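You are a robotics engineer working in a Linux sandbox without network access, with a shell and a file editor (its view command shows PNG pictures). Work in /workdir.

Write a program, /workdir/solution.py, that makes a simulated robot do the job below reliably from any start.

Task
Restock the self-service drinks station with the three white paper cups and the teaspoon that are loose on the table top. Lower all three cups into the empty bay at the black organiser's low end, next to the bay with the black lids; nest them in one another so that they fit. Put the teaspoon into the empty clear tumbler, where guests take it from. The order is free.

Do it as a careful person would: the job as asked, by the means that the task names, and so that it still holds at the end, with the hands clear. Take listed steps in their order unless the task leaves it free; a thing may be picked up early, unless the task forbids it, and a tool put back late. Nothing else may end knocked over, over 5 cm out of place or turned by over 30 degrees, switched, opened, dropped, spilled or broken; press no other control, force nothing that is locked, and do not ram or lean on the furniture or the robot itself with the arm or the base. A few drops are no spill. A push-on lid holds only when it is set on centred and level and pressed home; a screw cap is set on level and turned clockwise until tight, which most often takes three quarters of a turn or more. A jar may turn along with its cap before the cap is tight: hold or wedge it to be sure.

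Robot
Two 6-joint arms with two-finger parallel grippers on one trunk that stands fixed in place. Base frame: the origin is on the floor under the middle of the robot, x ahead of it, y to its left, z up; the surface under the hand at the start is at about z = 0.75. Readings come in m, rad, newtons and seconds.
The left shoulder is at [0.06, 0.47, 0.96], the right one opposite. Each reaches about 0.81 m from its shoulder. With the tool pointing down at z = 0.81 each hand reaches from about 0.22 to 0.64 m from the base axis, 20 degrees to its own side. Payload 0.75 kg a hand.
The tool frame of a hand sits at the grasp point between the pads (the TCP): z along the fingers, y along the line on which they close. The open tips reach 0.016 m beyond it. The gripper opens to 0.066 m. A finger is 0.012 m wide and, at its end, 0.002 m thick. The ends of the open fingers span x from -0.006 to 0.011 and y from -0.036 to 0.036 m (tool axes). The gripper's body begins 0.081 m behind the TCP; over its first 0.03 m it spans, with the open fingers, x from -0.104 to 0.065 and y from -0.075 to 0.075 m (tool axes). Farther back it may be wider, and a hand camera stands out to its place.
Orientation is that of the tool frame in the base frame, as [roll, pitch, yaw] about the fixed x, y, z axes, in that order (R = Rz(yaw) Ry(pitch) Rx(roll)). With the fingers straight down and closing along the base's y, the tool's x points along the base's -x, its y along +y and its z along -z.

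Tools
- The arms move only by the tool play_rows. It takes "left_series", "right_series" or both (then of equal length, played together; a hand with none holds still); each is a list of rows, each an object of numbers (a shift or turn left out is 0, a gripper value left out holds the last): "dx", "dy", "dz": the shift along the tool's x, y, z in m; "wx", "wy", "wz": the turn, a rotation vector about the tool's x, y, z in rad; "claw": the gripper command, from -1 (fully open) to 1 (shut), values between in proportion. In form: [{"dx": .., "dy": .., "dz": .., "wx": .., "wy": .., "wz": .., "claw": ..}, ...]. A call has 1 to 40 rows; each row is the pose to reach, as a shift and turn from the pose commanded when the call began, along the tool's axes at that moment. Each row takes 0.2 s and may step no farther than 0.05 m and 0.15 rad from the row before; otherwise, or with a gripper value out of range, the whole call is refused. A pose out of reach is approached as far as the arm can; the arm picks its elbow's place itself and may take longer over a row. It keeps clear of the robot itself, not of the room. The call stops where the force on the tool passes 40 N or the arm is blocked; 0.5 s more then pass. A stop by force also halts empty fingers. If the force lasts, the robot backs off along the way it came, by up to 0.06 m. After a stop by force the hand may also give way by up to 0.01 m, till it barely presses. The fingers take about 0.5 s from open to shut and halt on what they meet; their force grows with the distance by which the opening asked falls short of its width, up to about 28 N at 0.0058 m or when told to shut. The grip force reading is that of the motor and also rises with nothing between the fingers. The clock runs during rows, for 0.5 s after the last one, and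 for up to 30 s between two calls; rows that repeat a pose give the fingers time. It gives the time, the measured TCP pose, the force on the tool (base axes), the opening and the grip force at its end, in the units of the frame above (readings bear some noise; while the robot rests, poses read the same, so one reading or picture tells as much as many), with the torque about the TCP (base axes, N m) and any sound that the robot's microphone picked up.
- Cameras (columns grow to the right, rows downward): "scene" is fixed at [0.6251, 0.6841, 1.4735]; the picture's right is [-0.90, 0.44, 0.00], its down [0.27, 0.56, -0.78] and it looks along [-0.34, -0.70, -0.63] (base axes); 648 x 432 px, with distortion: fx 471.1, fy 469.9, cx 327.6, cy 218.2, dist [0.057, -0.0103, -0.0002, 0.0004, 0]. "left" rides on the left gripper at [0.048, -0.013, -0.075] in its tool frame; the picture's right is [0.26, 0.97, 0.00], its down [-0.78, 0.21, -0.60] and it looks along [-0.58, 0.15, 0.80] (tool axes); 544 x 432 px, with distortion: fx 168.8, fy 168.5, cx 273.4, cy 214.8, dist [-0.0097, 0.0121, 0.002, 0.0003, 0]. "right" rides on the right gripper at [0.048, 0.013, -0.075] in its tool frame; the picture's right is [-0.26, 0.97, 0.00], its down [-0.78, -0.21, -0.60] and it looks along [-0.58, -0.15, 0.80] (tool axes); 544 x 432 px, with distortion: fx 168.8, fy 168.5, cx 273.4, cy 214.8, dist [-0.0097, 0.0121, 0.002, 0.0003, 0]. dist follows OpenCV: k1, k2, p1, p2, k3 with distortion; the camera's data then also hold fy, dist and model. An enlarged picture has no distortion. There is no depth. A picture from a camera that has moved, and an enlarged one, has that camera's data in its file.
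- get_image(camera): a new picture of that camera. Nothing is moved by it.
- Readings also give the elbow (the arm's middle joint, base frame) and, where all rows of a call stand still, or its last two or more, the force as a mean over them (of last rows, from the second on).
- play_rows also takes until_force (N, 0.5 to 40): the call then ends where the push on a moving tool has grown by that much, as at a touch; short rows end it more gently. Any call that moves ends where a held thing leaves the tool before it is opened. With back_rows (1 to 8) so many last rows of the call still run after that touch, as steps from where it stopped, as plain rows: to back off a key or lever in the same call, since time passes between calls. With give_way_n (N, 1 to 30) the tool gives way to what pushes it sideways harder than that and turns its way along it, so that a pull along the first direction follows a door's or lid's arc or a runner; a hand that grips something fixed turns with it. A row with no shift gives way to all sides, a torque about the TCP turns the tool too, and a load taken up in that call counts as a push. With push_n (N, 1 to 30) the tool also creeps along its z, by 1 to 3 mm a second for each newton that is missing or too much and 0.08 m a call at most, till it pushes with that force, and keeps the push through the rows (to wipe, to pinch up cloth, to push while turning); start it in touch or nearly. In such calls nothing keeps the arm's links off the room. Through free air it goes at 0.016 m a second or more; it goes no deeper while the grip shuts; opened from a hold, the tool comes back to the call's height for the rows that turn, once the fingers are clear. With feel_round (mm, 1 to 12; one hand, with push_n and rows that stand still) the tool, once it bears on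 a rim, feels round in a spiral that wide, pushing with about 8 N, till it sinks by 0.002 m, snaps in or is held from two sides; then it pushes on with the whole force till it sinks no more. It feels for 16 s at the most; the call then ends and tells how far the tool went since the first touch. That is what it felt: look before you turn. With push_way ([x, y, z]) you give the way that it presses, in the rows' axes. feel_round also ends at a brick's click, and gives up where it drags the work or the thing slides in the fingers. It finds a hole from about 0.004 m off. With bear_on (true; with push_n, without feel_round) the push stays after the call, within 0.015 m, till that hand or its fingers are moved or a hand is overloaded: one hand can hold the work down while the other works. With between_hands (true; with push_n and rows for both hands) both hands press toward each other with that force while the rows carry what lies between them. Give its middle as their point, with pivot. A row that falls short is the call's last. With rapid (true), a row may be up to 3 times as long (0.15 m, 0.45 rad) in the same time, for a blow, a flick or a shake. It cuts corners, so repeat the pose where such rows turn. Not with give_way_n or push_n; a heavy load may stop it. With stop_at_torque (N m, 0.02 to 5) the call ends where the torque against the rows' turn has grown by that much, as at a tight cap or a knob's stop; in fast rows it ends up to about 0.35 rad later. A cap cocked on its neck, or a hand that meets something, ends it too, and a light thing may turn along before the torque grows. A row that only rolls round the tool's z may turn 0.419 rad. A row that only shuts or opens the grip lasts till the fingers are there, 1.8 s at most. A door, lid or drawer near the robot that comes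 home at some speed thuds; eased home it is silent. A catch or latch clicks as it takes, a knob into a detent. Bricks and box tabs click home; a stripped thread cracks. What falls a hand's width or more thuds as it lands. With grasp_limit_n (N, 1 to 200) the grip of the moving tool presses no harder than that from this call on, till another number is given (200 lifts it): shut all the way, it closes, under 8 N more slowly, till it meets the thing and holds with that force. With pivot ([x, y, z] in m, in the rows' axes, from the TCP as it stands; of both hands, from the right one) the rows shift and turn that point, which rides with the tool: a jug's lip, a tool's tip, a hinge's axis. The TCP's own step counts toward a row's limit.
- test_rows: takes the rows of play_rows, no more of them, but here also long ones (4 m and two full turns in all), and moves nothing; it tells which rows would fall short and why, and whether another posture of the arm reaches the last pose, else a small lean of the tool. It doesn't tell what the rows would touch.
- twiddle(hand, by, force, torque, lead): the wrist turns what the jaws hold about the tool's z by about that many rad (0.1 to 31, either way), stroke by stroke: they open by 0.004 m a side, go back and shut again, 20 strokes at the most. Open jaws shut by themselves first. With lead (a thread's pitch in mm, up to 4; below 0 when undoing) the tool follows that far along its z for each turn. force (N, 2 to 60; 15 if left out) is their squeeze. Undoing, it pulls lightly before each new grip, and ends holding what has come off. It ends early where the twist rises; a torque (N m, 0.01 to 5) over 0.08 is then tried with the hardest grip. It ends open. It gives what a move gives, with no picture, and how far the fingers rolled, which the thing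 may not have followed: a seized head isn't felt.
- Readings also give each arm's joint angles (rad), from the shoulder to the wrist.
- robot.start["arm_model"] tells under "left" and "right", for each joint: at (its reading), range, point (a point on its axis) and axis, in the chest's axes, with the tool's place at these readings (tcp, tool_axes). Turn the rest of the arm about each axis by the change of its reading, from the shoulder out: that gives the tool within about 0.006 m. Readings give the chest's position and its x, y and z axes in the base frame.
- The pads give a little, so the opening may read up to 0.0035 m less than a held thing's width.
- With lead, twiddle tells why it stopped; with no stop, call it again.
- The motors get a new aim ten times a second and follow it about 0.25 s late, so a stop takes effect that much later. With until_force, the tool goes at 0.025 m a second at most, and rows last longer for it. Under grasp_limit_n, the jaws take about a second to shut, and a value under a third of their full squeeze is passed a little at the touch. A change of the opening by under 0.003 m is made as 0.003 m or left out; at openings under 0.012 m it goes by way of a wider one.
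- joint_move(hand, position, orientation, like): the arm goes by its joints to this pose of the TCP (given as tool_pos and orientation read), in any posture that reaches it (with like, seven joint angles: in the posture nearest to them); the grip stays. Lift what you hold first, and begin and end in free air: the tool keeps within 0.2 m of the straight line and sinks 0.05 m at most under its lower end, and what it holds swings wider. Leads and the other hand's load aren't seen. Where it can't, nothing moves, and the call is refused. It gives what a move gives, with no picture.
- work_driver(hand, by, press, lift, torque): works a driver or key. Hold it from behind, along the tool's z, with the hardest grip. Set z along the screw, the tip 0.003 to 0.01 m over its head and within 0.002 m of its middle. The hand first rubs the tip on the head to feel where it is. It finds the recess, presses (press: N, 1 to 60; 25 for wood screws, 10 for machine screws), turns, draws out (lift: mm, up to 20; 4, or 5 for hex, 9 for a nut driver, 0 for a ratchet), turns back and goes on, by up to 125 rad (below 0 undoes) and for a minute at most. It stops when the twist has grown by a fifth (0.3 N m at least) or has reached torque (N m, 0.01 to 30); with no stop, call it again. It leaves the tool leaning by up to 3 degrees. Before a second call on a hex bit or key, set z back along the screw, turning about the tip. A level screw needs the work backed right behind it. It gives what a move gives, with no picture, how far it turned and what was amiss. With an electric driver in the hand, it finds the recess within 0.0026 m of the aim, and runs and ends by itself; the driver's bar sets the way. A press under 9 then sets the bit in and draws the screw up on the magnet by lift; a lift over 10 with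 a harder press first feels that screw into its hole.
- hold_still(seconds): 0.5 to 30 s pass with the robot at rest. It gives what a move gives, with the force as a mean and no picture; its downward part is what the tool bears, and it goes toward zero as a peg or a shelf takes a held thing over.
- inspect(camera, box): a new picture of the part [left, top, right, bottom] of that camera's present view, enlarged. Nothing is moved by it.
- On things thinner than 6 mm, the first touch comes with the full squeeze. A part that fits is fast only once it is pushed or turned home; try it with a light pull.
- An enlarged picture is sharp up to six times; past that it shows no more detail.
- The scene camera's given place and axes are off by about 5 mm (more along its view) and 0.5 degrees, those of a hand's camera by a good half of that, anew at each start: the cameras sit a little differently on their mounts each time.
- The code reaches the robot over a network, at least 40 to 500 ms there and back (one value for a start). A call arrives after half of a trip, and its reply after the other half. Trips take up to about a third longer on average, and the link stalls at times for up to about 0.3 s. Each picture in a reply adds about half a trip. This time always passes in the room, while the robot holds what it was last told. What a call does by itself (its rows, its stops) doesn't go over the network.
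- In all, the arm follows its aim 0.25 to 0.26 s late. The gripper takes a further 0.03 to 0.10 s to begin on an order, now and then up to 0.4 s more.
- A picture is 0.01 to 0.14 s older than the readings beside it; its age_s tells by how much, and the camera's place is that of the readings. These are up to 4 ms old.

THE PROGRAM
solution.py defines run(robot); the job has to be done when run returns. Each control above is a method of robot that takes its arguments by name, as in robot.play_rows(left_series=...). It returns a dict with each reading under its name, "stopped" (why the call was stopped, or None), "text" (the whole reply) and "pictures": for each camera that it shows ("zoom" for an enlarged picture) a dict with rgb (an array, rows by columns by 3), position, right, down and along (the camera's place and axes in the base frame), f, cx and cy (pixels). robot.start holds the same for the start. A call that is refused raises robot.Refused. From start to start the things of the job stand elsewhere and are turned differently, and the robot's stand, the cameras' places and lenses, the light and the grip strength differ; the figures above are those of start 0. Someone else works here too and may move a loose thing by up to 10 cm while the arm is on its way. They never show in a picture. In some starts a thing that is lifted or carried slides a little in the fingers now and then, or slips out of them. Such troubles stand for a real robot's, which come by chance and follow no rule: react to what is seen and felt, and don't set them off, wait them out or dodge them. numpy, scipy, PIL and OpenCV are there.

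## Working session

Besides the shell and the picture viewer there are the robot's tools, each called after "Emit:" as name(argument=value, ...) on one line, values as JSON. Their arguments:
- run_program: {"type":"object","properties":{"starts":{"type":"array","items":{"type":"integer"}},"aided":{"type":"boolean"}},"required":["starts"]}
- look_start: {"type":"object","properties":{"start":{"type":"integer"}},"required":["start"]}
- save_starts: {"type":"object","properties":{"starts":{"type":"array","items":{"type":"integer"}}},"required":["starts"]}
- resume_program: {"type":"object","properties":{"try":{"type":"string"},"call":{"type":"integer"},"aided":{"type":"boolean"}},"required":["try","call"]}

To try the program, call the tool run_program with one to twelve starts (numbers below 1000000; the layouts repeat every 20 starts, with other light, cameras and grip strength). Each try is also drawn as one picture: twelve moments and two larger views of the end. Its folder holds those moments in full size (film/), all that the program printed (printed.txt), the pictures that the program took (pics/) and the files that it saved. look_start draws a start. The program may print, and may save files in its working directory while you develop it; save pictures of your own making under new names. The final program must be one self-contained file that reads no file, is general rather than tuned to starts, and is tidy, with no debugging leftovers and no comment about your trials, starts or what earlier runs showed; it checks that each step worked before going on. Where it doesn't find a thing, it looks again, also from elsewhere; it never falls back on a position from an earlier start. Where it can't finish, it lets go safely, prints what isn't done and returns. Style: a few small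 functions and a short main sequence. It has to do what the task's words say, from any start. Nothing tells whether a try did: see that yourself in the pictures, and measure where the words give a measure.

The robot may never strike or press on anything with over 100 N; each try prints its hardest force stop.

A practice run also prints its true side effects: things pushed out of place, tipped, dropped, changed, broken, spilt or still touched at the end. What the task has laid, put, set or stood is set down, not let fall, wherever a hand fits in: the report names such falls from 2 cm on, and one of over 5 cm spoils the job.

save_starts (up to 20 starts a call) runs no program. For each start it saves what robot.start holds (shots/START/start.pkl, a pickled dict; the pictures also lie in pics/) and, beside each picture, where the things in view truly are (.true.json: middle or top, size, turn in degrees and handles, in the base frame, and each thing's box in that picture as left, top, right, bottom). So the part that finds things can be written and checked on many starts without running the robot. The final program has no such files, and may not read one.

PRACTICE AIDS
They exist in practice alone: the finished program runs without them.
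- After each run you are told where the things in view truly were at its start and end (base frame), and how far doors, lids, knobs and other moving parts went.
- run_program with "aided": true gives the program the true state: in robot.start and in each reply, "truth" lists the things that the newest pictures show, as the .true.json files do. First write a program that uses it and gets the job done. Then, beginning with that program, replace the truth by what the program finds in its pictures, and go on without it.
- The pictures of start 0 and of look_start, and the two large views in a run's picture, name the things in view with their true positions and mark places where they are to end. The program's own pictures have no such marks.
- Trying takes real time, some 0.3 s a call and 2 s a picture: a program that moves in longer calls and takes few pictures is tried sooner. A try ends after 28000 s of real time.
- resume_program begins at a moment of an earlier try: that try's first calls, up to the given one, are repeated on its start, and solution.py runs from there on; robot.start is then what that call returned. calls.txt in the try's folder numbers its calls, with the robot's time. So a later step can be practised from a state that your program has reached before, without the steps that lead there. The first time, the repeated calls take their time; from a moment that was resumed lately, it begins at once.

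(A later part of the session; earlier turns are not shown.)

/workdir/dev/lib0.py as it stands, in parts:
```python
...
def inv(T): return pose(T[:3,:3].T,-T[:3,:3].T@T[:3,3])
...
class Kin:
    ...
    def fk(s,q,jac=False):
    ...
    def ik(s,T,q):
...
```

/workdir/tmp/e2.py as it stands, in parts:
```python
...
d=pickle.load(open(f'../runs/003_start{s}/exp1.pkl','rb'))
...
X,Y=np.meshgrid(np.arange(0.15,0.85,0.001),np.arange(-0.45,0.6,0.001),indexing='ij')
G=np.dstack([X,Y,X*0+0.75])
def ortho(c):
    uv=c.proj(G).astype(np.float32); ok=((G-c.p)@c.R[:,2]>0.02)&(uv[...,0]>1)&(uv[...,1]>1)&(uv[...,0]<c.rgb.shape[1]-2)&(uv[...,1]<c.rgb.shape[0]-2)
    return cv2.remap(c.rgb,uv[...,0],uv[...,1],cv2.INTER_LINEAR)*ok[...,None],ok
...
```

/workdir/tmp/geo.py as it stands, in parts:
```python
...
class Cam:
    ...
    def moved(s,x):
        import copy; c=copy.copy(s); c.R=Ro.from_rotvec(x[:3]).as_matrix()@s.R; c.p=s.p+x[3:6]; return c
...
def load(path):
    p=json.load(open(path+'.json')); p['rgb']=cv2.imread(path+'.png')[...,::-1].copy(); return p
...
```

View /workdir/tmp/a.png

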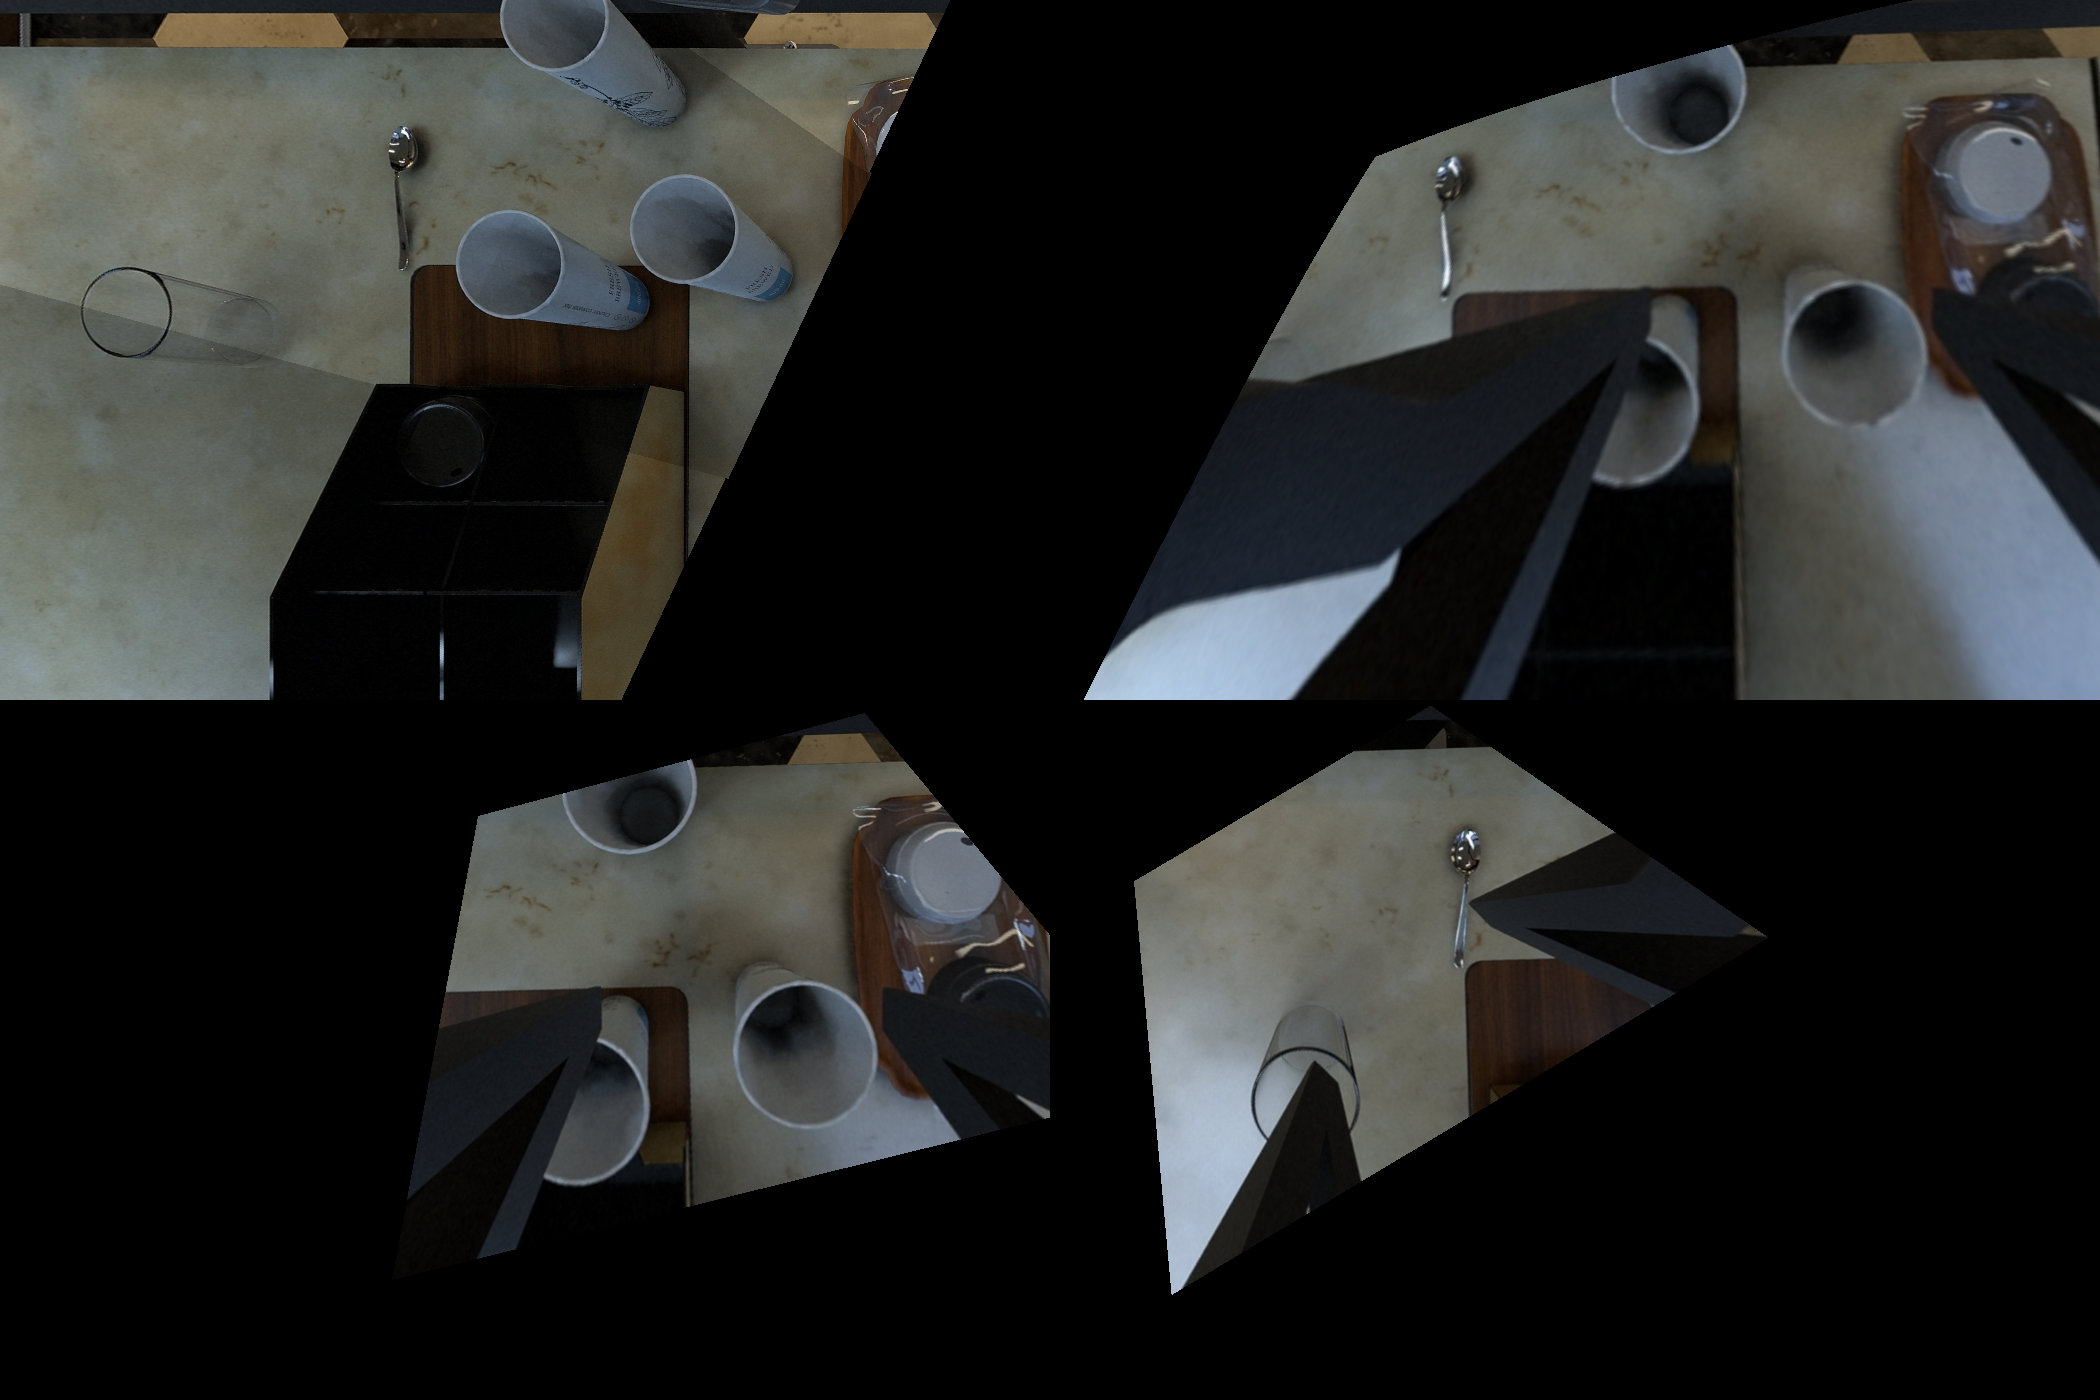

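```bash
cd /workdir/tmp; cat > e3.py <<'E'
from geo import *
import sys
s=int(sys.argv[1])
exec(open('e2.py').read().split("O,_=")[0].split('s=int(sys.argv[1])')[1])
def feat(rgb,ok):
    L=np.log(rgb.astype(np.float32)+8); g=L[...,2]*0.6+L[...,1]*0.4
    f=cv2.GaussianBlur(g,(0,0),1.5)-cv2.GaussianBlur(g,(0,0),6)
    f=np.tanh(f/0.03)
    return f*cv2.erode(ok.astype(np.uint8),np.ones((15,15)))
FO=np.zeros(X.shape,np.float32)
for p in d['scene']:
    o,ok=ortho(Cam(p).moved(xs)); f=feat(o,ok); m=f!=0; FO[m]=f[m]
def register(pics,x,srch):
    P=[];U=[];K=[]
    for k,p in enumerate(pics):
        c=Cam(p).moved(x); o,ok=ortho(c); ok&=np.linalg.norm(G-c.p,axis=2)<2.0*(c.p[2]-.75); f=feat(o,ok); h=22
        for i in range(h+srch,X.shape[0]-h-srch,22):
            for j in range(h+srch,X.shape[1]-h-srch,22):
                t=f[i-h:i+h+1,j-h:j+h+1]
                if (t==0).mean()>0.05: continue
                r=cv2.matchTemplate(FO[i-h-srch:i+h+1+srch,j-h-srch:j+h+1+srch],t,cv2.TM_CCOEFF_NORMED)
                a,b=np.unravel_index(r.argmax(),r.shape)
                if r[a,b]<0.5 or min(a,b)==0 or max(a,b)==2*srch: continue
                da=0.5*(r[a-1,b]-r[a+1,b])/(r[a-1,b]+r[a+1,b]-2*r[a,b]-1e-9); db=0.5*(r[a,b-1]-r[a,b+1])/(r[a,b-1]+r[a,b+1]-2*r[a,b]-1e-9)
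                P.append(G[i,j]+np.array([a+da-srch,b+db-srch,0])*0.001); U.append((G[i,j]-c.p)@c.R)
    P=np.array(P);U=np.array(U); c0=Cam(pics[0])
    if len(P)<5: return x,0,None
    def rs(x,sel):
        c=c0.moved(x); D=U[sel]@c.R.T; H=c.p+D*((0.75-c.p[2])/D[:,2])[:,None]
        return (H-P[sel])[:,:2]*1000
    best=(0,x)
    rng=np.random.default_rng(0)
    for it in range(100 if srch>10 else 1):
        sel=rng.choice(len(P),3,replace=False) if srch>10 else slice(None)
        r=least_squares(lambda x:np.r_[rs(x,sel).ravel(),x[3:]/0.01,x[:3]/0.1],x,method='lm' if srch>10 else 'trf',loss='linear' if srch>10 else 'cauchy',max_nfev=100)
        n=(np.linalg.norm(rs(r.x,slice(None)),axis=1)<2.5).sum()
        if n>best[0] and np.abs(r.x[3:]).max()<0.03: best=(n,r.x)
    sel=np.linalg.norm(rs(best[1],slice(None)),axis=1)<2.5
    r=least_squares(lambda x:np.r_[rs(x,sel).ravel()/0.7,x[3:]/0.02,x[:3]/0.1],best[1],loss='cauchy')
    return r.x,sel.sum(),np.linalg.inv(r.jac.T@r.jac)
out=[]
for k,v in enumerate(d['views']):
    x,n,C=register([v['pic'],v['zoom']],np.zeros(6),45)
    if n>3: x,n,C=register([v['pic'],v['zoom']],x,8)
    if n>3: x,n,C=register([v['pic'],v['zoom']],x,5)
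    c=Cam(v['pic']); T=v['T']; dR=Ro.from_rotvec(x[:3]).as_matrix()
    dt=c.p+x[3:]+dR@(T[:3,3]-c.p)-T[:3,3]
    print(k,v['side'][0],n,'q',v['q'].round(2),'rot base',np.degrees(x[:3]).round(1),'tool',np.degrees(x[:3]@T[:3,:3]).round(1),'tcp',(dt*1000).round(1),(dt@T[:3,:3]*1000).round(1),'sd',None if C is None else (np.sqrt(np.diag(C))[3:]*1000).max().round(1),flush=True)
    out.append(dict(x=x,n=n,C=C,q=v['q'],T=T,side=v['side'],dt=dt))
pickle.dump(out,open(f'reg{s}.pkl','wb'))
E
python3 e3.py 0 > o0 & python3 e3.py 5 > o5; wait; cat o0 o5
```

```text
0 l 167 q [0.65 0.02 1.6  0.   1.54 0.64] rot base [-0.2  4.  -1.7] tool [0.1 4.  1.8] tcp [ 3.9  5.1 -2.7] [-3.9  5.   2.7] sd 0.8
1 l 96 q [ 0.65  0.02  1.6  -0.    1.54 -0.04] rot base [-0.3  3.9 -1.7] tool [2.7 2.8 1.8] tcp [ 3.8  0.5 -2.3] [-2.6  2.8  2.3] sd 0.6
2 l 271 q [ 0.65  0.02  1.6  -0.    1.54 -0.85] rot base [-0.8  3.9 -1.6] tool [ 3.9 -0.5  1.7] tcp [-0.1 -1.6 -2.3] [-1.6 -0.2  2.2] sd 0.4
3 l 213 q [ 0.65  0.02  1.6  -0.    1.54 -1.64] rot base [-1.1  4.2 -1.8] tool [ 2.4 -3.5  1.9] tcp [-4.1 -0.7 -1.8] [-3.3 -2.6  1.8] sd 0.5
4 l 253 q [ 0.65  0.02  1.59 -0.    1.54 -2.34] rot base [-1.1  4.7 -1.8] tool [-0.4 -4.8  1.9] tcp [-5.7  2.9 -2.4] [-5.2 -3.7  2.5] sd 0.6
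5 l 262 q [ 0.65  0.02  1.59 -0.    1.54 -0.85] rot base [-0.8  4.  -1.7] tool [ 4.  -0.5  1.7] tcp [ 0.4 -1.3 -2.5] [-1.3  0.3  2.5] sd 0.4
6 l 163 q [0.65 0.02 1.59 0.   1.54 0.64] rot base [-0.2  4.1 -1.7] tool [0.2 4.1 1.7] tcp [ 4.2  5.3 -2.7] [-4.2  5.3  2.7] sd 0.9
7 l 75 q [ 0.65  0.02  1.59 -0.    1.54  1.54] rot base [-1.2  5.9 -1.8] tool [-3.9  4.6  1.8] tcp [ 8.5 14.9 -4.7] [-16.9   2.6   4.7] sd 4.0
8 l 89 q [ 0.65  0.02  1.59 -0.    1.54  2.44] rot base [-0.3  4.3 -1.8] tool [-4.3 -0.6  1.9] tcp [-6.1  9.  -2.4] [-10.1   3.9   2.5] sd 1.9
9 l 76 q [ 0.65  0.02  1.59 -0.    1.54  1.56] rot base [-1.1  6.4 -1.8] tool [-4.3  4.8  1.9] tcp [10.9 14.5 -4.7] [-18.1   0.3   4.8] sd 3.7
10 l 138 q [0.54 0.24 1.36 0.21 1.89 0.57] rot base [-2.   4.  -2.4] tool [0.8 4.  3. ] tcp [4.9 5.3 0.7] [-4.3  5.3 -2.6] sd 0.6
11 l 310 q [ 0.46 -0.08  1.78  0.36  1.31  0.39] rot base [-1.5  2.9 -2.3] tool [1.4 3.5 1.1] tcp [ 6.9  1.6 -1.3] [-7.   1.9  0.4] sd 0.5
12 l 75 q [ 0.8   0.19  1.42 -0.28  1.82  0.77] rot base [ 0.7  4.8 -0.7] tool [-0.7  4.1  2.5] tcp [ 2.6  8.1 -2. ] [-2.6  6.7  5. ] sd 2.4
13 l 21 q [ 0.52  0.31  1.37 -0.    1.48  0.52] rot base [ 3.1  3.7 -2.3] tool [-3.2  3.7  2.3] tcp [  7.3 -10.3  19.2] [ -7.1 -10.  -19.4] sd 3.7
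14 l 34 q [ 0.53  0.68  0.87 -0.    1.6   0.52] rot base [-1.3  4.1 -2.6] tool [1.3 4.1 2.6] tcp [ 6.9  9.2 -4.9] [-6.9  9.2  4.9] sd 6.5
15 l 28 q [0.53 0.68 0.87 0.   1.61 1.43] rot base [-2.3  2.  -5.1] tool [-0.1  3.   5.2] tcp [-8.2 16.8 -1.2] [-8.1 16.8  1.5] sd 6.9
16 l 54 q [ 0.53  0.68  0.87 -0.    1.61 -0.07] rot base [-0.9  4.4 -2.2] tool [3.2 3.2 2.3] tcp [ 8.4  3.4 -3.7] [-5.1  7.5  3.6] sd 1.6
17 l 137 q [ 0.53  0.68  0.87  0.    1.61 -1.57] rot base [-1.6  4.2 -2.2] tool [ 2.9 -3.5  2.2] tcp [-0.2  0.5 -3.1] [ 0.3 -0.4  3.1] sd 0.5
18 l 210 q [ 0.96  0.6   1.06  0.    1.52 -1.14] rot base [ 0.4  4.3 -1.7] tool [ 3.9 -1.8  1.8] tcp [ 1.   4.3 -3. ] [ 4.2 -1.2  3.1] sd 0.5
19 l 163 q [ 0.97  0.6   1.06 -0.    1.52  0.06] rot base [ 0.9  4.1 -1.6] tool [2.6 3.3 1.7] tcp [ 7.3  6.2 -3.3] [0.2 9.6 3.4] sd 0.7
20 l 106 q [ 0.9   0.04  1.87 -0.    1.27 -0.  ] rot base [ 0.6  3.8 -0.7] tool [2.6 2.8 0.8] tcp [ 4.1  3.9 -3.9] [0.3 5.6 3.9] sd 0.6
21 l 65 q [ 0.26  0.02  1.87 -0.    1.26 -0.64] rot base [-3.7  0.5 -1.3] tool [ 2.6 -2.6  1.3] tcp [-6.4  2.6  0.9] [ 6.  -3.5 -0.9] sd 2.2
22 l 163 q [0.65 0.02 1.6  0.   1.54 0.65] rot base [-0.1  3.9 -1.7] tool [0.1 3.9 1.7] tcp [ 3.4  5.  -2.3] [-3.4  5.   2.3] sd 0.9
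23 r 334 q [0.83 0.26 1.45 0.   1.45 0.83] rot base [-0.2 -0.2 -1.9] tool [ 0.1 -0.1  1.9] tcp [-2.3 -0.7  3.8] [ 2.3 -0.8 -3.8] sd 0.3
24 r 299 q [0.83 0.26 1.44 0.   1.45 0.04] rot base [ 0.1 -0.  -1.8] tool [-0.1 -0.1  1.8] tcp [-1.8 -3.2  4. ] [ 3.6 -1.  -4. ] sd 0.4
25 r 287 q [ 0.83  0.26  1.44 -0.    1.45 -1.16] rot base [-0.2  0.2 -1.9] tool [-0.3  0.1  1.9] tcp [ 1.3 -2.6  4.7] [ 3.  -0.  -4.7] sd 0.5
26 r 353 q [ 0.83  0.26  1.44  0.    1.45 -2.16] rot base [-0.2  0.7 -1.9] tool [-0.3 -0.7  1.9] tcp [ 3.8 -1.5  3.3] [ 4.   0.9 -3.3] sd 0.6
27 r 194 q [0.83 0.35 1.64 0.   1.16 0.03] rot base [ 0.  -0.1 -1.8] tool [ 0.  -0.1  1.8] tcp [-1.4 -2.3  4.1] [ 2.7 -0.6 -4.1] sd 0.4
28 r 184 q [ 0.83  0.35  1.65 -0.    1.15  1.63] rot base [-0.2  0.1 -1.9] tool [ 0.2 -0.   1.9] tcp [-0.7  1.   5.1] [ 1.2  0.1 -5.1] sd 0.4
29 r 153 q [ 1.1   0.7   1.14 -0.    1.32  1.1 ] rot base [-0.3 -0.3 -1.9] tool [ 0.2 -0.3  1.9] tcp [-1.9 -1.4  4.7] [ 1.9 -1.5 -4.7] sd 0.4
30 r 126 q [0.9  0.76 1.11 0.38 1.61 0.85] rot base [-1.1 -0.2 -1.5] tool [ 0.2 -0.2  1.8] tcp [ 0.6 -0.5  5.7] [ 2.2 -0.6 -5.3] sd 0.5
31 r 360 q [0.51 0.8  0.79 0.26 1.99 0.57] rot base [-1.   0.  -1.6] tool [0.1 0.  1.8] tcp [0.2 0.3 5.3] [ 2.4  0.2 -4.7] sd 0.3
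0 l 185 q [ 0.65  0.01  1.6  -0.    1.55  0.65] rot base [-1.8 -1.2  2.3] tool [ 1.8 -1.2 -2.3] tcp [-1.7 -4.3  0.7] [ 1.7 -4.3 -0.8] sd 0.4
1 l 181 q [ 0.65  0.02  1.6   0.    1.54 -0.05] rot base [-1.8 -1.5  2.3] tool [ 0.4 -2.4 -2.3] tcp [-1.2 -5.  -0.1] [-2.3 -4.6  0.1] sd 0.7
2 l 241 q [ 0.65  0.02  1.59  0.    1.55 -0.85] rot base [-1.7 -1.7  2.4] tool [-1.5 -1.8 -2.4] tcp [-1.4 -7.3  0.5] [-7.2 -1.9 -0.5] sd 0.4
3 l 191 q [ 0.65  0.02  1.59  0.    1.54 -1.65] rot base [-1.7 -1.8  2.3] tool [-2.5 -0.1 -2.3] tcp [-2.6 -8.4  1.6] [-8.   3.6 -1.6] sd 0.5
4 l 246 q [ 0.65  0.02  1.59  0.    1.54 -2.35] rot base [-1.8 -1.7  2.3] tool [-2.   1.4 -2.3] tcp [-3.4 -9.1  1.6] [-4.6  8.5 -1.7] sd 0.5
5 l 233 q [ 0.65  0.02  1.59  0.    1.54 -0.86] rot base [-1.7 -1.7  2.4] tool [-1.6 -1.8 -2.4] tcp [-1.7 -7.4  0.4] [-7.3 -2.2 -0.4] sd 0.4
6 l 193 q [0.65 0.02 1.59 0.   1.54 0.64] rot base [-1.8 -1.2  2.3] tool [ 1.9 -1.2 -2.3] tcp [-1.7 -4.   0.7] [ 1.6 -4.  -0.7] sd 0.5
7 l 139 q [0.65 0.02 1.59 0.   1.54 1.55] rot base [-2.  -1.3  2.3] tool [ 2.2  0.8 -2.3] tcp [-3.8 -4.   0. ] [5.4 0.5 0. ] sd 0.9
8 l 147 q [0.65 0.02 1.59 0.   1.54 2.44] rot base [-1.9 -1.4  2.2] tool [ 0.9  2.1 -2.2] tcp [-4.7 -6.9  0.2] [ 5.7  6.1 -0.2] sd 0.5
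9 l 135 q [0.65 0.02 1.59 0.   1.54 1.55] rot base [-1.9 -1.3  2.3] tool [ 2.2  0.7 -2.3] tcp [-3.9 -4.2  0. ] [5.7 0.4 0. ] sd 0.9
10 l 216 q [0.54 0.24 1.36 0.21 1.89 0.58] rot base [-1.  -1.4  2.7] tool [ 2.  -1.4 -2.1] tcp [-0.2 -3.4 -1.8] [-0.5 -3.4  1.7] sd 0.4
11 l 348 q [ 0.46 -0.08  1.78  0.36  1.31  0.39] rot base [-1.4 -1.1  3.2] tool [ 1.5 -2.2 -2.5] tcp [-0.6 -1.   1.6] [ 0.7 -1.5 -1.1] sd 0.3
12 l 155 q [ 0.79  0.19  1.42 -0.28  1.82  0.76] rot base [-2.1 -1.7  1.5] tool [ 2.1 -0.9 -2. ] tcp [-3.6 -4.6 -1.2] [ 3.6 -4.7 -0.7] sd 0.6
13 l 91 q [ 0.52  0.31  1.36 -0.01  1.49  0.51] rot base [-2.  -2.8  2.3] tool [ 2.  -2.8 -2.3] tcp [-5.9 -1.5 -1.3] [ 5.8 -1.6  1.3] sd 1.0
14 l 118 q [ 0.53  0.67  0.88 -0.    1.6   0.52] rot base [-1.7 -1.3  2. ] tool [ 1.7 -1.3 -2. ] tcp [ 0.3 -2.   1.1] [-0.3 -2.  -1.1] sd 1.4
15 l 160 q [0.53 0.68 0.87 0.   1.61 1.43] rot base [-1.9 -1.6  2.2] tool [ 2.5  0.5 -2.2] tcp [-2.7 -1.8  1.2] [ 3.1  1.  -1.2] sd 0.4
16 l 128 q [ 0.53  0.68  0.86 -0.    1.61 -0.06] rot base [-1.6 -1.6  2.2] tool [ 0.5 -2.3 -2.2] tcp [ 1.  -2.5  0.7] [-2.2 -1.5 -0.8] sd 0.9
17 l 169 q [ 0.53  0.68  0.86  0.    1.61 -1.56] rot base [-1.4 -2.1  2.3] tool [-2.5 -0.2 -2.3] tcp [ 0.2 -6.3  3. ] [-5.4  3.2 -3.1] sd 0.5
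18 l 266 q [ 0.97  0.6   1.06  0.    1.53 -1.13] rot base [-1.9 -1.3  2.5] tool [-2.  -1.1 -2.4] tcp [-2.5 -8.8 -0.7] [-8.9  2.3  0.5] sd 0.4
19 l 226 q [ 0.97  0.59  1.05 -0.    1.53  0.06] rot base [-1.9 -0.9  2.4] tool [ 0.5 -2.  -2.4] tcp [-1.1 -6.2 -0.8] [-4.2 -4.7  0.6] sd 0.3
20 l 96 q [ 0.9   0.04  1.88 -0.    1.26 -0.  ] rot base [-1.9 -1.2  2.7] tool [ 0.3 -2.3 -2.7] tcp [-2.4 -6.5 -1.4] [-3.6 -5.9  1.3] sd 0.7
21 l 90 q [ 0.26  0.01  1.87 -0.    1.26 -0.64] rot base [-1.5 -2.1  2.4] tool [-0.7 -2.5 -2.4] tcp [ 0.8 -0.7  1.9] [-1.   0.2 -1.9] sd 0.8
22 l 183 q [0.64 0.02 1.6  0.   1.54 0.64] rot base [-1.8 -1.3  2.3] tool [ 1.9 -1.3 -2.3] tcp [-2.  -4.   0.6] [ 2.  -4.  -0.6] sd 0.5
23 r 409 q [ 0.83  0.26  1.46 -0.    1.45  0.83] rot base [-4.2 -4.7  0.3] tool [ 4.2 -4.7 -0.2] tcp [ 6.5  3.1 -3.4] [-6.5  3.2  3.3] sd 0.3
24 r 377 q [0.83 0.26 1.44 0.   1.46 0.04] rot base [-4.  -4.6  0.2] tool [ 6.1 -0.4 -0.1] tcp [ 4.   3.6 -3.2] [-5.4 -0.3  3.2] sd 0.3
25 r 356 q [ 0.83  0.27  1.44 -0.    1.46 -1.16] rot base [-3.9 -4.3  0.2] tool [ 2.3  5.4 -0.1] tcp [ 1.5  0.5 -3.3] [ 0.1 -1.6  3.3] sd 0.3
26 r 369 q [ 0.84  0.27  1.44  0.    1.46 -2.17] rot base [-4.1 -4.2  0.1] tool [-3.5  4.7 -0. ] tcp [ 3.4 -2.6 -3.5] [3.8 2.  3.5] sd 0.5
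27 r 198 q [ 0.83  0.35  1.65 -0.    1.15  0.03] rot base [-3.8 -4.1  1.9] tool [ 5.6 -0.1 -1.9] tcp [ 3.1  4.8 -3.5] [-5.7  1.1  3.4] sd 0.3
28 r 199 q [0.83 0.36 1.65 0.   1.15 1.63] rot base [-4.  -4.2  1.9] tool [-0.2 -5.8 -1.9] tcp [ 7.4  2.7 -2.7] [-3.3  7.2  2.6] sd 0.3
29 r 131 q [1.1  0.7  1.14 0.   1.32 1.11] rot base [-2.9 -5.5  1. ] tool [ 2.9 -5.5 -0.9] tcp [ 3.4  5.8 -3.6] [-3.4  5.8  3.5] sd 0.4
30 r 145 q [0.9  0.75 1.12 0.38 1.6  0.85] rot base [-5.  -4.6  1.5] tool [ 5.  -4.7  1.1] tcp [  1.2   1.  -11.2] [-6.4  1.2  9.3] sd 0.4
31 r 418 q [0.51 0.81 0.78 0.26 2.   0.56] rot base [-6.7 -3.1 -0.1] tool [ 5.8 -3.1  3.4] tcp [ 1.   4.5 -8.4] [-5.   4.6  6.7] sd 0.2<string>:14: RuntimeWarning: overflow encountered in cast
```

```bash
cd /workdir/tmp; cat > e4.py <<'E'
import sys; sys.path.insert(0,'../dev')
from lib0 import *
for s in (0,5):
  d=pickle.load(open(f'../runs/003_start{s}/exp1.pkl','rb')); reg=pickle.load(open(f'reg{s}.pkl','rb'))
  for side in ('left','right'):
    K=Kin(d['start'],side); A=[];B=[];b=[];c=[]
    rs=[r for r in reg if r['side']==side and r['C'] is not None and np.sqrt(np.diag(r['C']))[3:].max()<0.00095]
    for r in rs:
        T,Jm,_=K.fk(r['q'],True)
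        A.append(np.c_[Jm[3:],T[:3,:3][:,:2]]); b.append(r['x'][:3]); B.append(np.c_[Jm[:3,:5],T[:3,:3],np.eye(3)]); c.append(r['dt'])
    print(s,side,len(rs),'fk err',np.abs(T[:3,3]-r['T'][:3,3]).max())
    A=np.vstack(A);b=np.hstack(b);B=np.vstack(B);c=np.hstack(c)
    x=np.linalg.solve(A.T@A+1e-4*np.eye(8),A.T@b); print(' rot',np.degrees(x).round(2),'res',np.degrees(A@x-b).std().round(2),np.degrees(np.abs(A@x-b).max()).round(2))
    y=np.linalg.solve(B.T@B+np.diag([1e-4]*5+[1e-3]*6),B.T@c); print(' pos',np.degrees(y[:5]).round(2),(y[5:]*1000).round(1),'res',(1000*(B@y-c)).std().round(2),np.abs(1000*(B@y-c)).max().round(1))
  K=Kin(d['start'],'left'); prev=None
  for l in d['L'][2:]:
    if l['cmd'] is None: continue
    qc=K.ik(l['cmd'],l['q']); qm=K.ik(l['T'],l['q'])
    if qc is None: print('no ik'); continue
    if prev is not None and s==5: print(l['tag'],'dq',(1000*(qc-prev)).round(0),'lag',(1000*(qc-qm)).round(1),(1000*(l['cmd'][:3,3]-l['T'][:3,3])).round(1),l['F'])
    prev=qc
E
python3 e4.py
```

```text
0 left 14 fk err 0.0002629549356984451
 rot [-0.99 -0.04 -0.04  3.1   3.25 -2.87 -0.41 -0.29] res 0.1 0.22
 pos [-1.28  0.12  0.22  3.55  2.69] [-5.4  1.1  1.8  9.5  1.4  0.9] res 0.51 1.3
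0 right 9 fk err 0.00036683761673736437
 rot [ 0.01 -0.   -0.    0.01  0.28  1.87 -0.05 -0.29] res 0.1 0.25
 pos [ 0.12 -0.26  0.27  0.01  0.18] [ 2.7  0.1 -4.1  2.6 -0.2 -0.6] res 0.41 0.9
5 left 21 fk err 0.00019281472560950252
 rot [-0.73  0.2   0.2   0.58 -2.78  1.56 -0.06  0.18] res 0.12 0.53
 pos [-0.56 -0.07  0.32  1.01 -2.87] [ -0.8   2.2  -2.7 -10.   -0.9  -0.8] res 0.67 2.3
5 right 9 fk err 0.0003741275203657246
 rot [ 1.99  0.    0.   -6.07  0.14  2.6   0.02 -0.23] res 0.04 0.1
 pos [ 2.12  0.23 -0.5  -5.77  0.65] [-1.5  3.   0.5  2.1  3.  -3.6] res 0.23 0.8
rows dq [ 918.  169.  147.    1. -316.  918.] lag [ -5.2   2.9 -12.    3.  -10.9  -6.7] [ 4.7 -2.   2.5] [-10.6   9.6  -6.3]
rows dq [   0.    0.   -0.   -1.    0. -700.] lag [-2.7 -4.3 -8.3 -2.7 -5.6 -3. ] [ 2.9 -0.3  4. ] [-10.4   6.6  -5.6]
rows dq [   0.   -0.    0.   -1.   -0. -800.] lag [-1.5 -5.8 -6.  -0.7 -5.6 -1.9] [ 1.9 -0.6  3.9] [-8.1  5.5 -4.2]
rows dq [   0.   -0.    0.   -0.   -1. -800.] lag [-2.3 -6.2 -4.9  0.2 -4.5 -5.7] [ 1.6 -0.2  3.7] [-8.   5.1 -4. ]
rows dq [  -0.   -0.    0.    0.   -1. -700.] lag [-1.5 -6.8 -3.5  0.3 -4.3 -4.9] [ 1.1 -0.2  3.5] [-7.9  5.8 -3.7]
rows dq [   0.    1.   -1.   -0.    1. 1500.] lag [-0.3 -7.  -3.6 -0.9 -2.7  8.3] [ 0.7 -0.2  3.6] [-2.4  1.1  2.1]
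rows dq [  -0.    0.   -0.    1.    0. 1500.] lag [-0.6 -6.8 -5.1  0.9 -1.2  4. ] [ 0.6 -0.4  4. ] [ 0.7 -0.9  2.7]
rows dq [ -0.  -0.   0.   0.  -1. 900.] lag [-0.3 -8.  -4.   0.4 -3.6  1.1] [ 0.7 -0.5  4.1] [-0.8  1.9  0.6]
rows dq [  0.  -0.   0.  -0.  -1. 900.] lag [-0.8 -9.5 -2.2  0.9 -5.8  6.5] [ 0.7 -0.4  4.1] [-4.2  3.2 -1.7]
rows dq [  -0.    0.   -0.    0.    1. -900.] lag [ 0.4 -9.3 -3.5 -1.7 -0.9 -2.1] [0.2 0.1 4.4] [ 1.4 -0.4  2.9]
rows dq [-110.  223. -242.  212.  361. -975.] lag [ -3.2   3.3 -20.    3.2   9.1  -2.8] [ 2.5 -0.7  4.2] [-14.7   7.7  -7. ]
rows dq [ -83. -353.  444.  158. -597. -187.] lag [ -6.  -33.8   5.9  11.9  -9.   -9.3] [-1.6  1.  11.2] [13.4 -7.9  4.8]
rows dq [ 343.  308. -380. -655.  522.  380.] lag [  4.8  -1.8 -14.4  -4.8   6.7   1.6] [ 0.5 -1.8  4.8] [-10.6  12.2  -6.7]
rows dq [-285.  121.  -60.  284. -345. -253.] lag [ -3.2   0.4 -12.8   6.7  -7.5  -2.1] [ 3.9 -2.1  3.6] [-15.2   8.1  -3.7]
rows dq [  17.  360. -493.    0.  132.   17.] lag [  1.    2.2 -29.7   5.5  13.9   4.8] [ 1.7 -2.9  7.7] [-22.6  13.6  -6.4]
rows dq [ -0.  -0.   1.   0.  -1. 900.] lag [ 0.8 -9.  -8.3  0.3  1.6  4.2] [ 0.8 -1.   7.3] [ 2.8 -1.6  3.2]
rows dq [    0.     0.    -1.    -1.     1. -1500.] lag [-0.9 -9.4 -9.1  1.7  0.5 -5.2] [ 1.4 -0.7  7.7] [-15.3   7.6  -3.7]
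rows dq [    0.    -1.     1.    -1.    -1. -1500.] lag [ -0.5 -10.6  -6.9  -0.2  -1.1  -7.9] [ 1.4 -0.5  7.7] [-18.7   9.2  -4.7]
rows dq [ 436. -109.  190.    0.  -81.  436.] lag [  0.3 -31.2 -13.7  -2.9   1.3  -4.3] [ 1.9 -2.  19.9] [-3.9  5.6 -6.7]
rows dq [  -0.    0.   -1.    1.    1. 1200.] lag [ -0.8 -30.5  -3.6   1.3  -3.    3.8] [ 0.9 -1.  16.6] [ 1.9 -3.4 -1.2]
rows dq [ -79. -556.  819.   -0. -264.  -79.] lag [ -7.9 -26.5 -13.1   1.8   6.6  -9.8] [ 3.4 -0.4 12.9] [  8.5 -13.2   0.5]
rows dq [-628.   11.  -13.   -0.    2. -628.] lag [ -0.7   5.3 -18.4   4.3   4.9  -1.4] [ 4.1 -1.7  3.4] [-12.    2.2  -3.9]
rows dq [ 390.   -4. -267.    1.  270. 1290.] lag [  7.9  -3.  -14.1   0.9   3.9   9.5] [-0.3 -3.6  5.3] [-9.9  9.4 -6.8]
rows dq [ 0.  2. -8. -0.  7.  0.] lag [  4.4  -5.1 -15.3   2.5   6.    5.9] [-0.  -2.6  6.4] [-10.1   8.5  -7. ]
rows dq [  8.  10. -22.   0.  11.   8.] lag [  5.5  -1.6 -15.7   1.4   4.9   7.1] [ 0.3 -3.1  5.3] [-10.8   9.8  -7.9]
rows dq [-35.  14.   3.  -0. -17. -35.] lag [ -2.6   0.6 -12.1   1.1  -1.6  -3. ] [ 2.8 -1.1  3.4] [-6.7  3.6 -0.5]
rows dq [ 74. -44.  51.   0.  -7.  74.] lag [ -0.5 -33.4   3.1   2.5  -8.2   0.1] [-1.6  0.9 11.1] [14.  -9.9  4.5]
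rows dq [ 4. -4.  8.  0. -4.  4.] lag [  0.5 -34.    3.9   2.5  -8.4   2.3] [-2.   0.8 11. ] [ 13.  -10.    4.5]
rows dq [13. -3.  9.  0. -6. 13.] lag [  0.  -35.7   3.2   1.9  -6.1   0.7] [-2.   1.3 11.8] [ 13.8 -10.4   5.1]
rows dq [-40. -15.  23.  -0.  -8. -40.] lag [-10.6 -33.8   4.2   2.7  -6.   -9.9] [ 0.1  4.  10.7] [ 12.8 -12.1   5.5]
rows dq [ -17.   94. -138.   -0.   43.  -17.] lag [ -7.6   2.1 -16.8   2.8   1.1  -7.2] [ 4.1 -0.3  4.2] [-13.4   7.8  -7.8]
rows dq [-3.  4. -1. -0. -3. -3.] lag [ -4.6   1.8 -16.3   3.3  -1.9  -4.2] [ 3.7 -1.5  4.2] [-10.8   6.5  -3.9]
rows dq [12. -7.  6.  0.  2. 12.] lag [  1.   -5.5 -10.6   3.2  -0.4   2.6] [ 0.8 -1.9  5.2] [-0.3  1.   2.7]
rows dq [ 31. -31.  47.   0. -15.  31.] lag [  3.1 -33.   -5.8   2.2  -1.9   3.8] [-1.9 -0.5 13.9] [14.3 -9.6  4.6]
rows dq [ -59.   44. -107.   -0.   63.  -59.] lag [ -3.5   4.  -21.4   3.1   3.8  -4. ] [ 3.4 -1.7  4.9] [-12.    7.5  -7.7]
rows dq [ 3. -3. -2.  0.  4.  3.] lag [ -1.   -0.1 -18.3   3.3   3.4  -1.4] [ 2.1 -1.9  5.5] [-12.1  10.   -7.4]
rows dq [  1.  14. -28.   0.  14.   1.] lag [ -0.9   0.9 -20.    3.1   5.6  -1.3] [ 2.  -1.9  5.6] [-10.9   9.9  -7.8]
rows dq [-35.  22. -37.  -0.  15. -35.] lag [ -7.   -3.4 -13.5   2.9   2.6  -7.3] [2.5 0.9 5.4] [-12.5   8.   -8. ]
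rows dq [-33. -37. -32.  -0.  69. -33.] lag [ -5.1 -36.1 -16.6   4.2   4.8  -4.4] [-1.7  2.4 18.6] [ 1.3 -2.6 -8.4]
rows dq [-5.  3. -4. -0.  2. -5.] lag [ -1.5 -31.4 -15.7   3.6   3.2  -2.2] [-1.8  1.  16.6] [-1.1 -1.2 -8.2]
rows dq [  6. -12.   7.   0.   5.   6.] lag [  4.8 -35.   -9.5   1.9   5.4   4.8] [-4.6  0.4 16. ] [ 9.  -3.6 -1.1]
rows dq [ 11. -46.  41.   0.   4.  11.] lag [  4.5 -37.3   0.5   2.5   6.5   4.7] [-6.6  1.8 13.5] [14.7 -9.   5.9]
rows dq [ 31.  79. -56.   0. -23.  31.] lag [  2.9  -0.4 -15.6   2.1  -1.3   3.8] [ 1.4 -2.8  4.8] [-11.7   9.7  -6. ]
rows dq [ 3.  2. -8.  0.  6.  3.] lag [  2.6  -2.3 -13.5   2.4   4.3   3.5] [-0.  -1.8  4.9] [-12.   10.6  -8.7]
rows dq [  0. -17.  29.  -0. -12.   0.] lag [  3.8 -17.4  -1.8   1.5   1.1   5.6] [-2.7 -0.2  7.2] [ 6.2 -4.2  4.8]
rows dq [-36.  16. -35.  -0.  19. -36.] lag [ -4.5  -4.4 -17.6   3.3   7.8  -4.4] [1.2 0.5 6.9] [-12.6   7.6  -9.7]
rows dq [ 42. -80.  71.   0.   9.  42.] lag [ -1.6 -39.    2.    2.5   6.9  -0.4] [-5.7  4.2 13.7] [14.2 -9.8  5.3]
rows dq [ -0.   5. -11.   0.   7.  -0.] lag [ -2.1 -34.3  -8.9   2.4   4.5  -1.8] [-3.2  2.7 15.2] [ 2.6 -1.  -5.4]
rows dq [10. -5. -3.  0.  8. 10.] lag [ -1.  -35.5 -12.    1.9   5.2   0.3] [-3.3  2.4 16.5] [ 5.3 -1.9 -4.9]
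rows dq [-35. -28.  29.  -0.  -1. -35.] lag [ -9.2 -36.7   4.5   1.9   0.5  -8.1] [-3.4  5.8 11.8] [ 13.5 -11.2   5.3]
rows dq [ 44. -33. 122.   0. -89.  44.] lag [  3.6 -34.6   1.5   1.4  -2.8   3.4] [-4.   1.  11.6] [14.1 -8.9  6.4]
rows dq [ 1. -6.  4.  0.  2.  1.] lag [  2.2 -32.8  -0.7   0.9   0.3   1.9] [-3.6  1.6 11.6] [14.6 -9.9  6.7]
rows dq [ -1.  12. -26.  -0.  14.  -1.] lag [  0.5 -20.1 -22.2   1.3   6.4   0.5] [-0.1 -0.5 13.6] [-1.2  2.3 -7.2]
rows dq [-29. -36.  54.  -0. -18. -29.] lag [ -6.5 -30.4  -3.    1.6   0.3  -6.7] [-1.5  3.3 11.2] [ 12.7 -10.5   7. ]
rows dq [ 16. -49. -27.   0.  75.  16.] lag [ -2.1 -31.7  -9.7   1.6   1.9  -1.1] [-2.5  2.2 13. ] [ 1.7 -0.4 -8.7]
rows dq [ 2.  1.  5.  0. -6.  2.] lag [ -0.9 -30.5  -3.5   1.6  -5.5   0.1] [-2.1  1.5 10.8] [ 7.  -5.2  0.6]
rows dq [  4. -12.   3.   0.   8.   4.] lag [  1.1 -34.   -0.1   1.2   1.    2.1] [-4.5  2.5 10.9] [ 8.5 -5.   0. ]
rows dq [ 32.  24. -57.   0.  34.  32.] lag [  1.6  -7.8 -12.8   1.    4.6   2.4] [-0.6 -0.4  6.3] [-6.9  6.5 -8.9]
rows dq [ 82. -24. -14.   0.  38.  82.] lag [  3.1 -29.8  -9.5   1.    7.1   2.9] [-4.5  2.5 12.2] [-0.8  3.2 -9. ]
rows dq [ 3. -6.  8.  0. -2.  3.] lag [ -1.2 -35.9   0.6   0.8   3.   -1.4] [-4.7  4.7 11.1] [ 6.9 -3.8 -0.8]
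rows dq [ -1.  12. -27.   0.  15.  -1.] lag [ -2.8 -24.   -9.2   0.7   3.9  -1.9] [-2.1  3.  10.3] [-3.5  2.1 -8.6]
rows dq [  2.  40. -86.   0.  46.   2.] lag [  0.1  -2.3 -12.1   0.    4.8   0.5] [ 0.  -0.1  4.2] [-10.4   8.1 -10.1]
rows dq [ -64.   24. -103.   -0.   79.  -64.] lag [-2.5 -8.2 -7.7  0.7  6.3 -1.9] [-1.3  1.9  4.8] [-11.5   8.  -12.9]
rows dq [-173.  227.  264.    2. -500. -173.] lag [-3.   6.8 -6.9  4.4 -2.3 -1.6] [ 2.3 -0.9 -0.7] [ 0.8 -2.1  5.3]
rows dq [  1.  22. -12.   2.  -3.   2.] lag [ -1.1  -3.7 -10.    4.1  -4.8   2. ] [ 2.6 -1.9  4.4] [-13.3   6.3  -4.6]
rows dq [  2. -10.  -3.  -0.  -3.   4.] lag [  1.8 -13.5 -13.4   0.    2.7   2. ] [ 1.5 -1.7  9.6] [ 3.3 -2.6  0.7]
rows dq [  3. -10.  -4.  -4.   8.  -0.] lag [  5.3 -22.3 -18.2  -5.    8.7   2.5] [ 0.9 -1.8 14.6] [-0.8  0.2 -5.6]
rows dq [ 3. -9. -5. -5.  6.  0.] lag [  7.3 -31.1 -14.7  -3.7   3.1   3.5] [ 0.1 -2.7 17.2] [-2.2  1.8 -7.2]
rows dq [106. -88. 164.  -3. -87. 107.] lag [  3.6 -28.3 -17.4   1.7  11.2   4.4] [ 0.1 -2.2 16. ] [14.3 -9.6  2.7]
rows dq [-23. -12.   6.  11.  14. -20.] lag [ -0.3 -35.6 -11.2   2.4   6.2  -2.8] [ 0.1 -0.5 16.8] [ 5.4 -6.3 -4.7]
rows dq [-4. -7.  7.  0. -5. -8.] lag [ -0.3 -32.7  -6.7   2.    4.    0.9] [-0.4 -0.  14.3] [12.8 -9.7  2.5]
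rows dq [ 0.  2.  5. -1. -2.  4.] lag [  1.  -29.1  -7.7   1.1   6.9   0.8] [-0.7 -0.3 13.3] [ 9.3 -7.3  0.8]
rows dq [  44.   66. -139.   -2.   77.   43.] lag [  2.4   2.9 -21.    0.    9.2   0.9] [ 2.  -2.7  5.1] [-11.8  10.4  -6.7]
rows dq [  1.  29. -12.   0.   4.  -1.] lag [  1.3  -1.  -16.8   1.1   4.5  -1.9] [ 2.  -2.5  5.4] [-11.6   8.9  -5.3]
rows dq [-138.  -10.   31.    3.  -26. -140.] lag [ -0.6 -13.2  -1.2   0.1  -0.6  -0.1] [-0.   0.3  5.6] [ 6.4 -5.1  5. ]
rows dq [ -2. -12.  15.  -3.  -5.   2.] lag [ -1.7 -25.2  -0.5  -2.6  -1.5   2.9] [ 0.1  1.3 10.2] [10.8 -6.1  4.4]
rows dq [ -1. -12.   0.  -3.  -1.   3.] lag [ -2.7 -36.2  -1.9   1.4  -1.5   0.5] [-0.3  1.1 15. ] [10.5 -6.5  0. ]
rows dq [ -1. -11.  -2.   4.   0.  -2.] lag [ -2.9 -39.5  -3.8   0.4  -1.6  -0.9] [ 0.   1.2 16.8] [ 8.9 -4.3 -4.2]
rows dq [-0. -4. -1. -1. -0. -2.] lag [ -3.4 -36.7  -5.5   0.1  -0.2  -3. ] [ 0.3  1.4 16.2] [10.7 -7.5  0.6]
rows dq [ -21.   34. -121.    0.   89.  -22.] lag [ -1.6  -3.3 -26.2  -1.2  10.   -2.6] [ 3.4 -0.8  9.3] [-10.1   4.6  -7.2]
rows dq [  2.  29. -17.  -2.  10.   1.] lag [ -0.6   3.7 -25.   -2.   12.3  -3.2] [ 3.2 -0.9  6. ] [-13.7   7.6  -6.4]
rows dq [ 1.  7.  1. -1.  2. -1.] lag [ -0.1  -0.3 -15.4  -1.5   4.1  -4.3] [ 2.4 -0.9  4.7] [-12.6   6.   -5.8]
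rows dq [ 1. -4. 10.  0. -8. -1.] lag [ 0.9 -4.5 -4.9 -1.9 -4.2 -1.7] [ 1.4 -0.7  3.3] [-7.3  4.1 -2.2]
rows dq [ 1. -4. 10. -0. -8.  3.] lag [ 0.7 -8.9  0.7 -1.4 -5.7  1.7] [ 0.4 -0.2  3.4] [ 4.6 -1.8  6.4]
jm dq [-759. -319.  -32.    1.  365. -757.] lag [ -6.5 -29.9 -11.6   3.6   3.1  -6.1] [-4.9  0.  12.4] [ 1.2 -0.3 -7.7]
```

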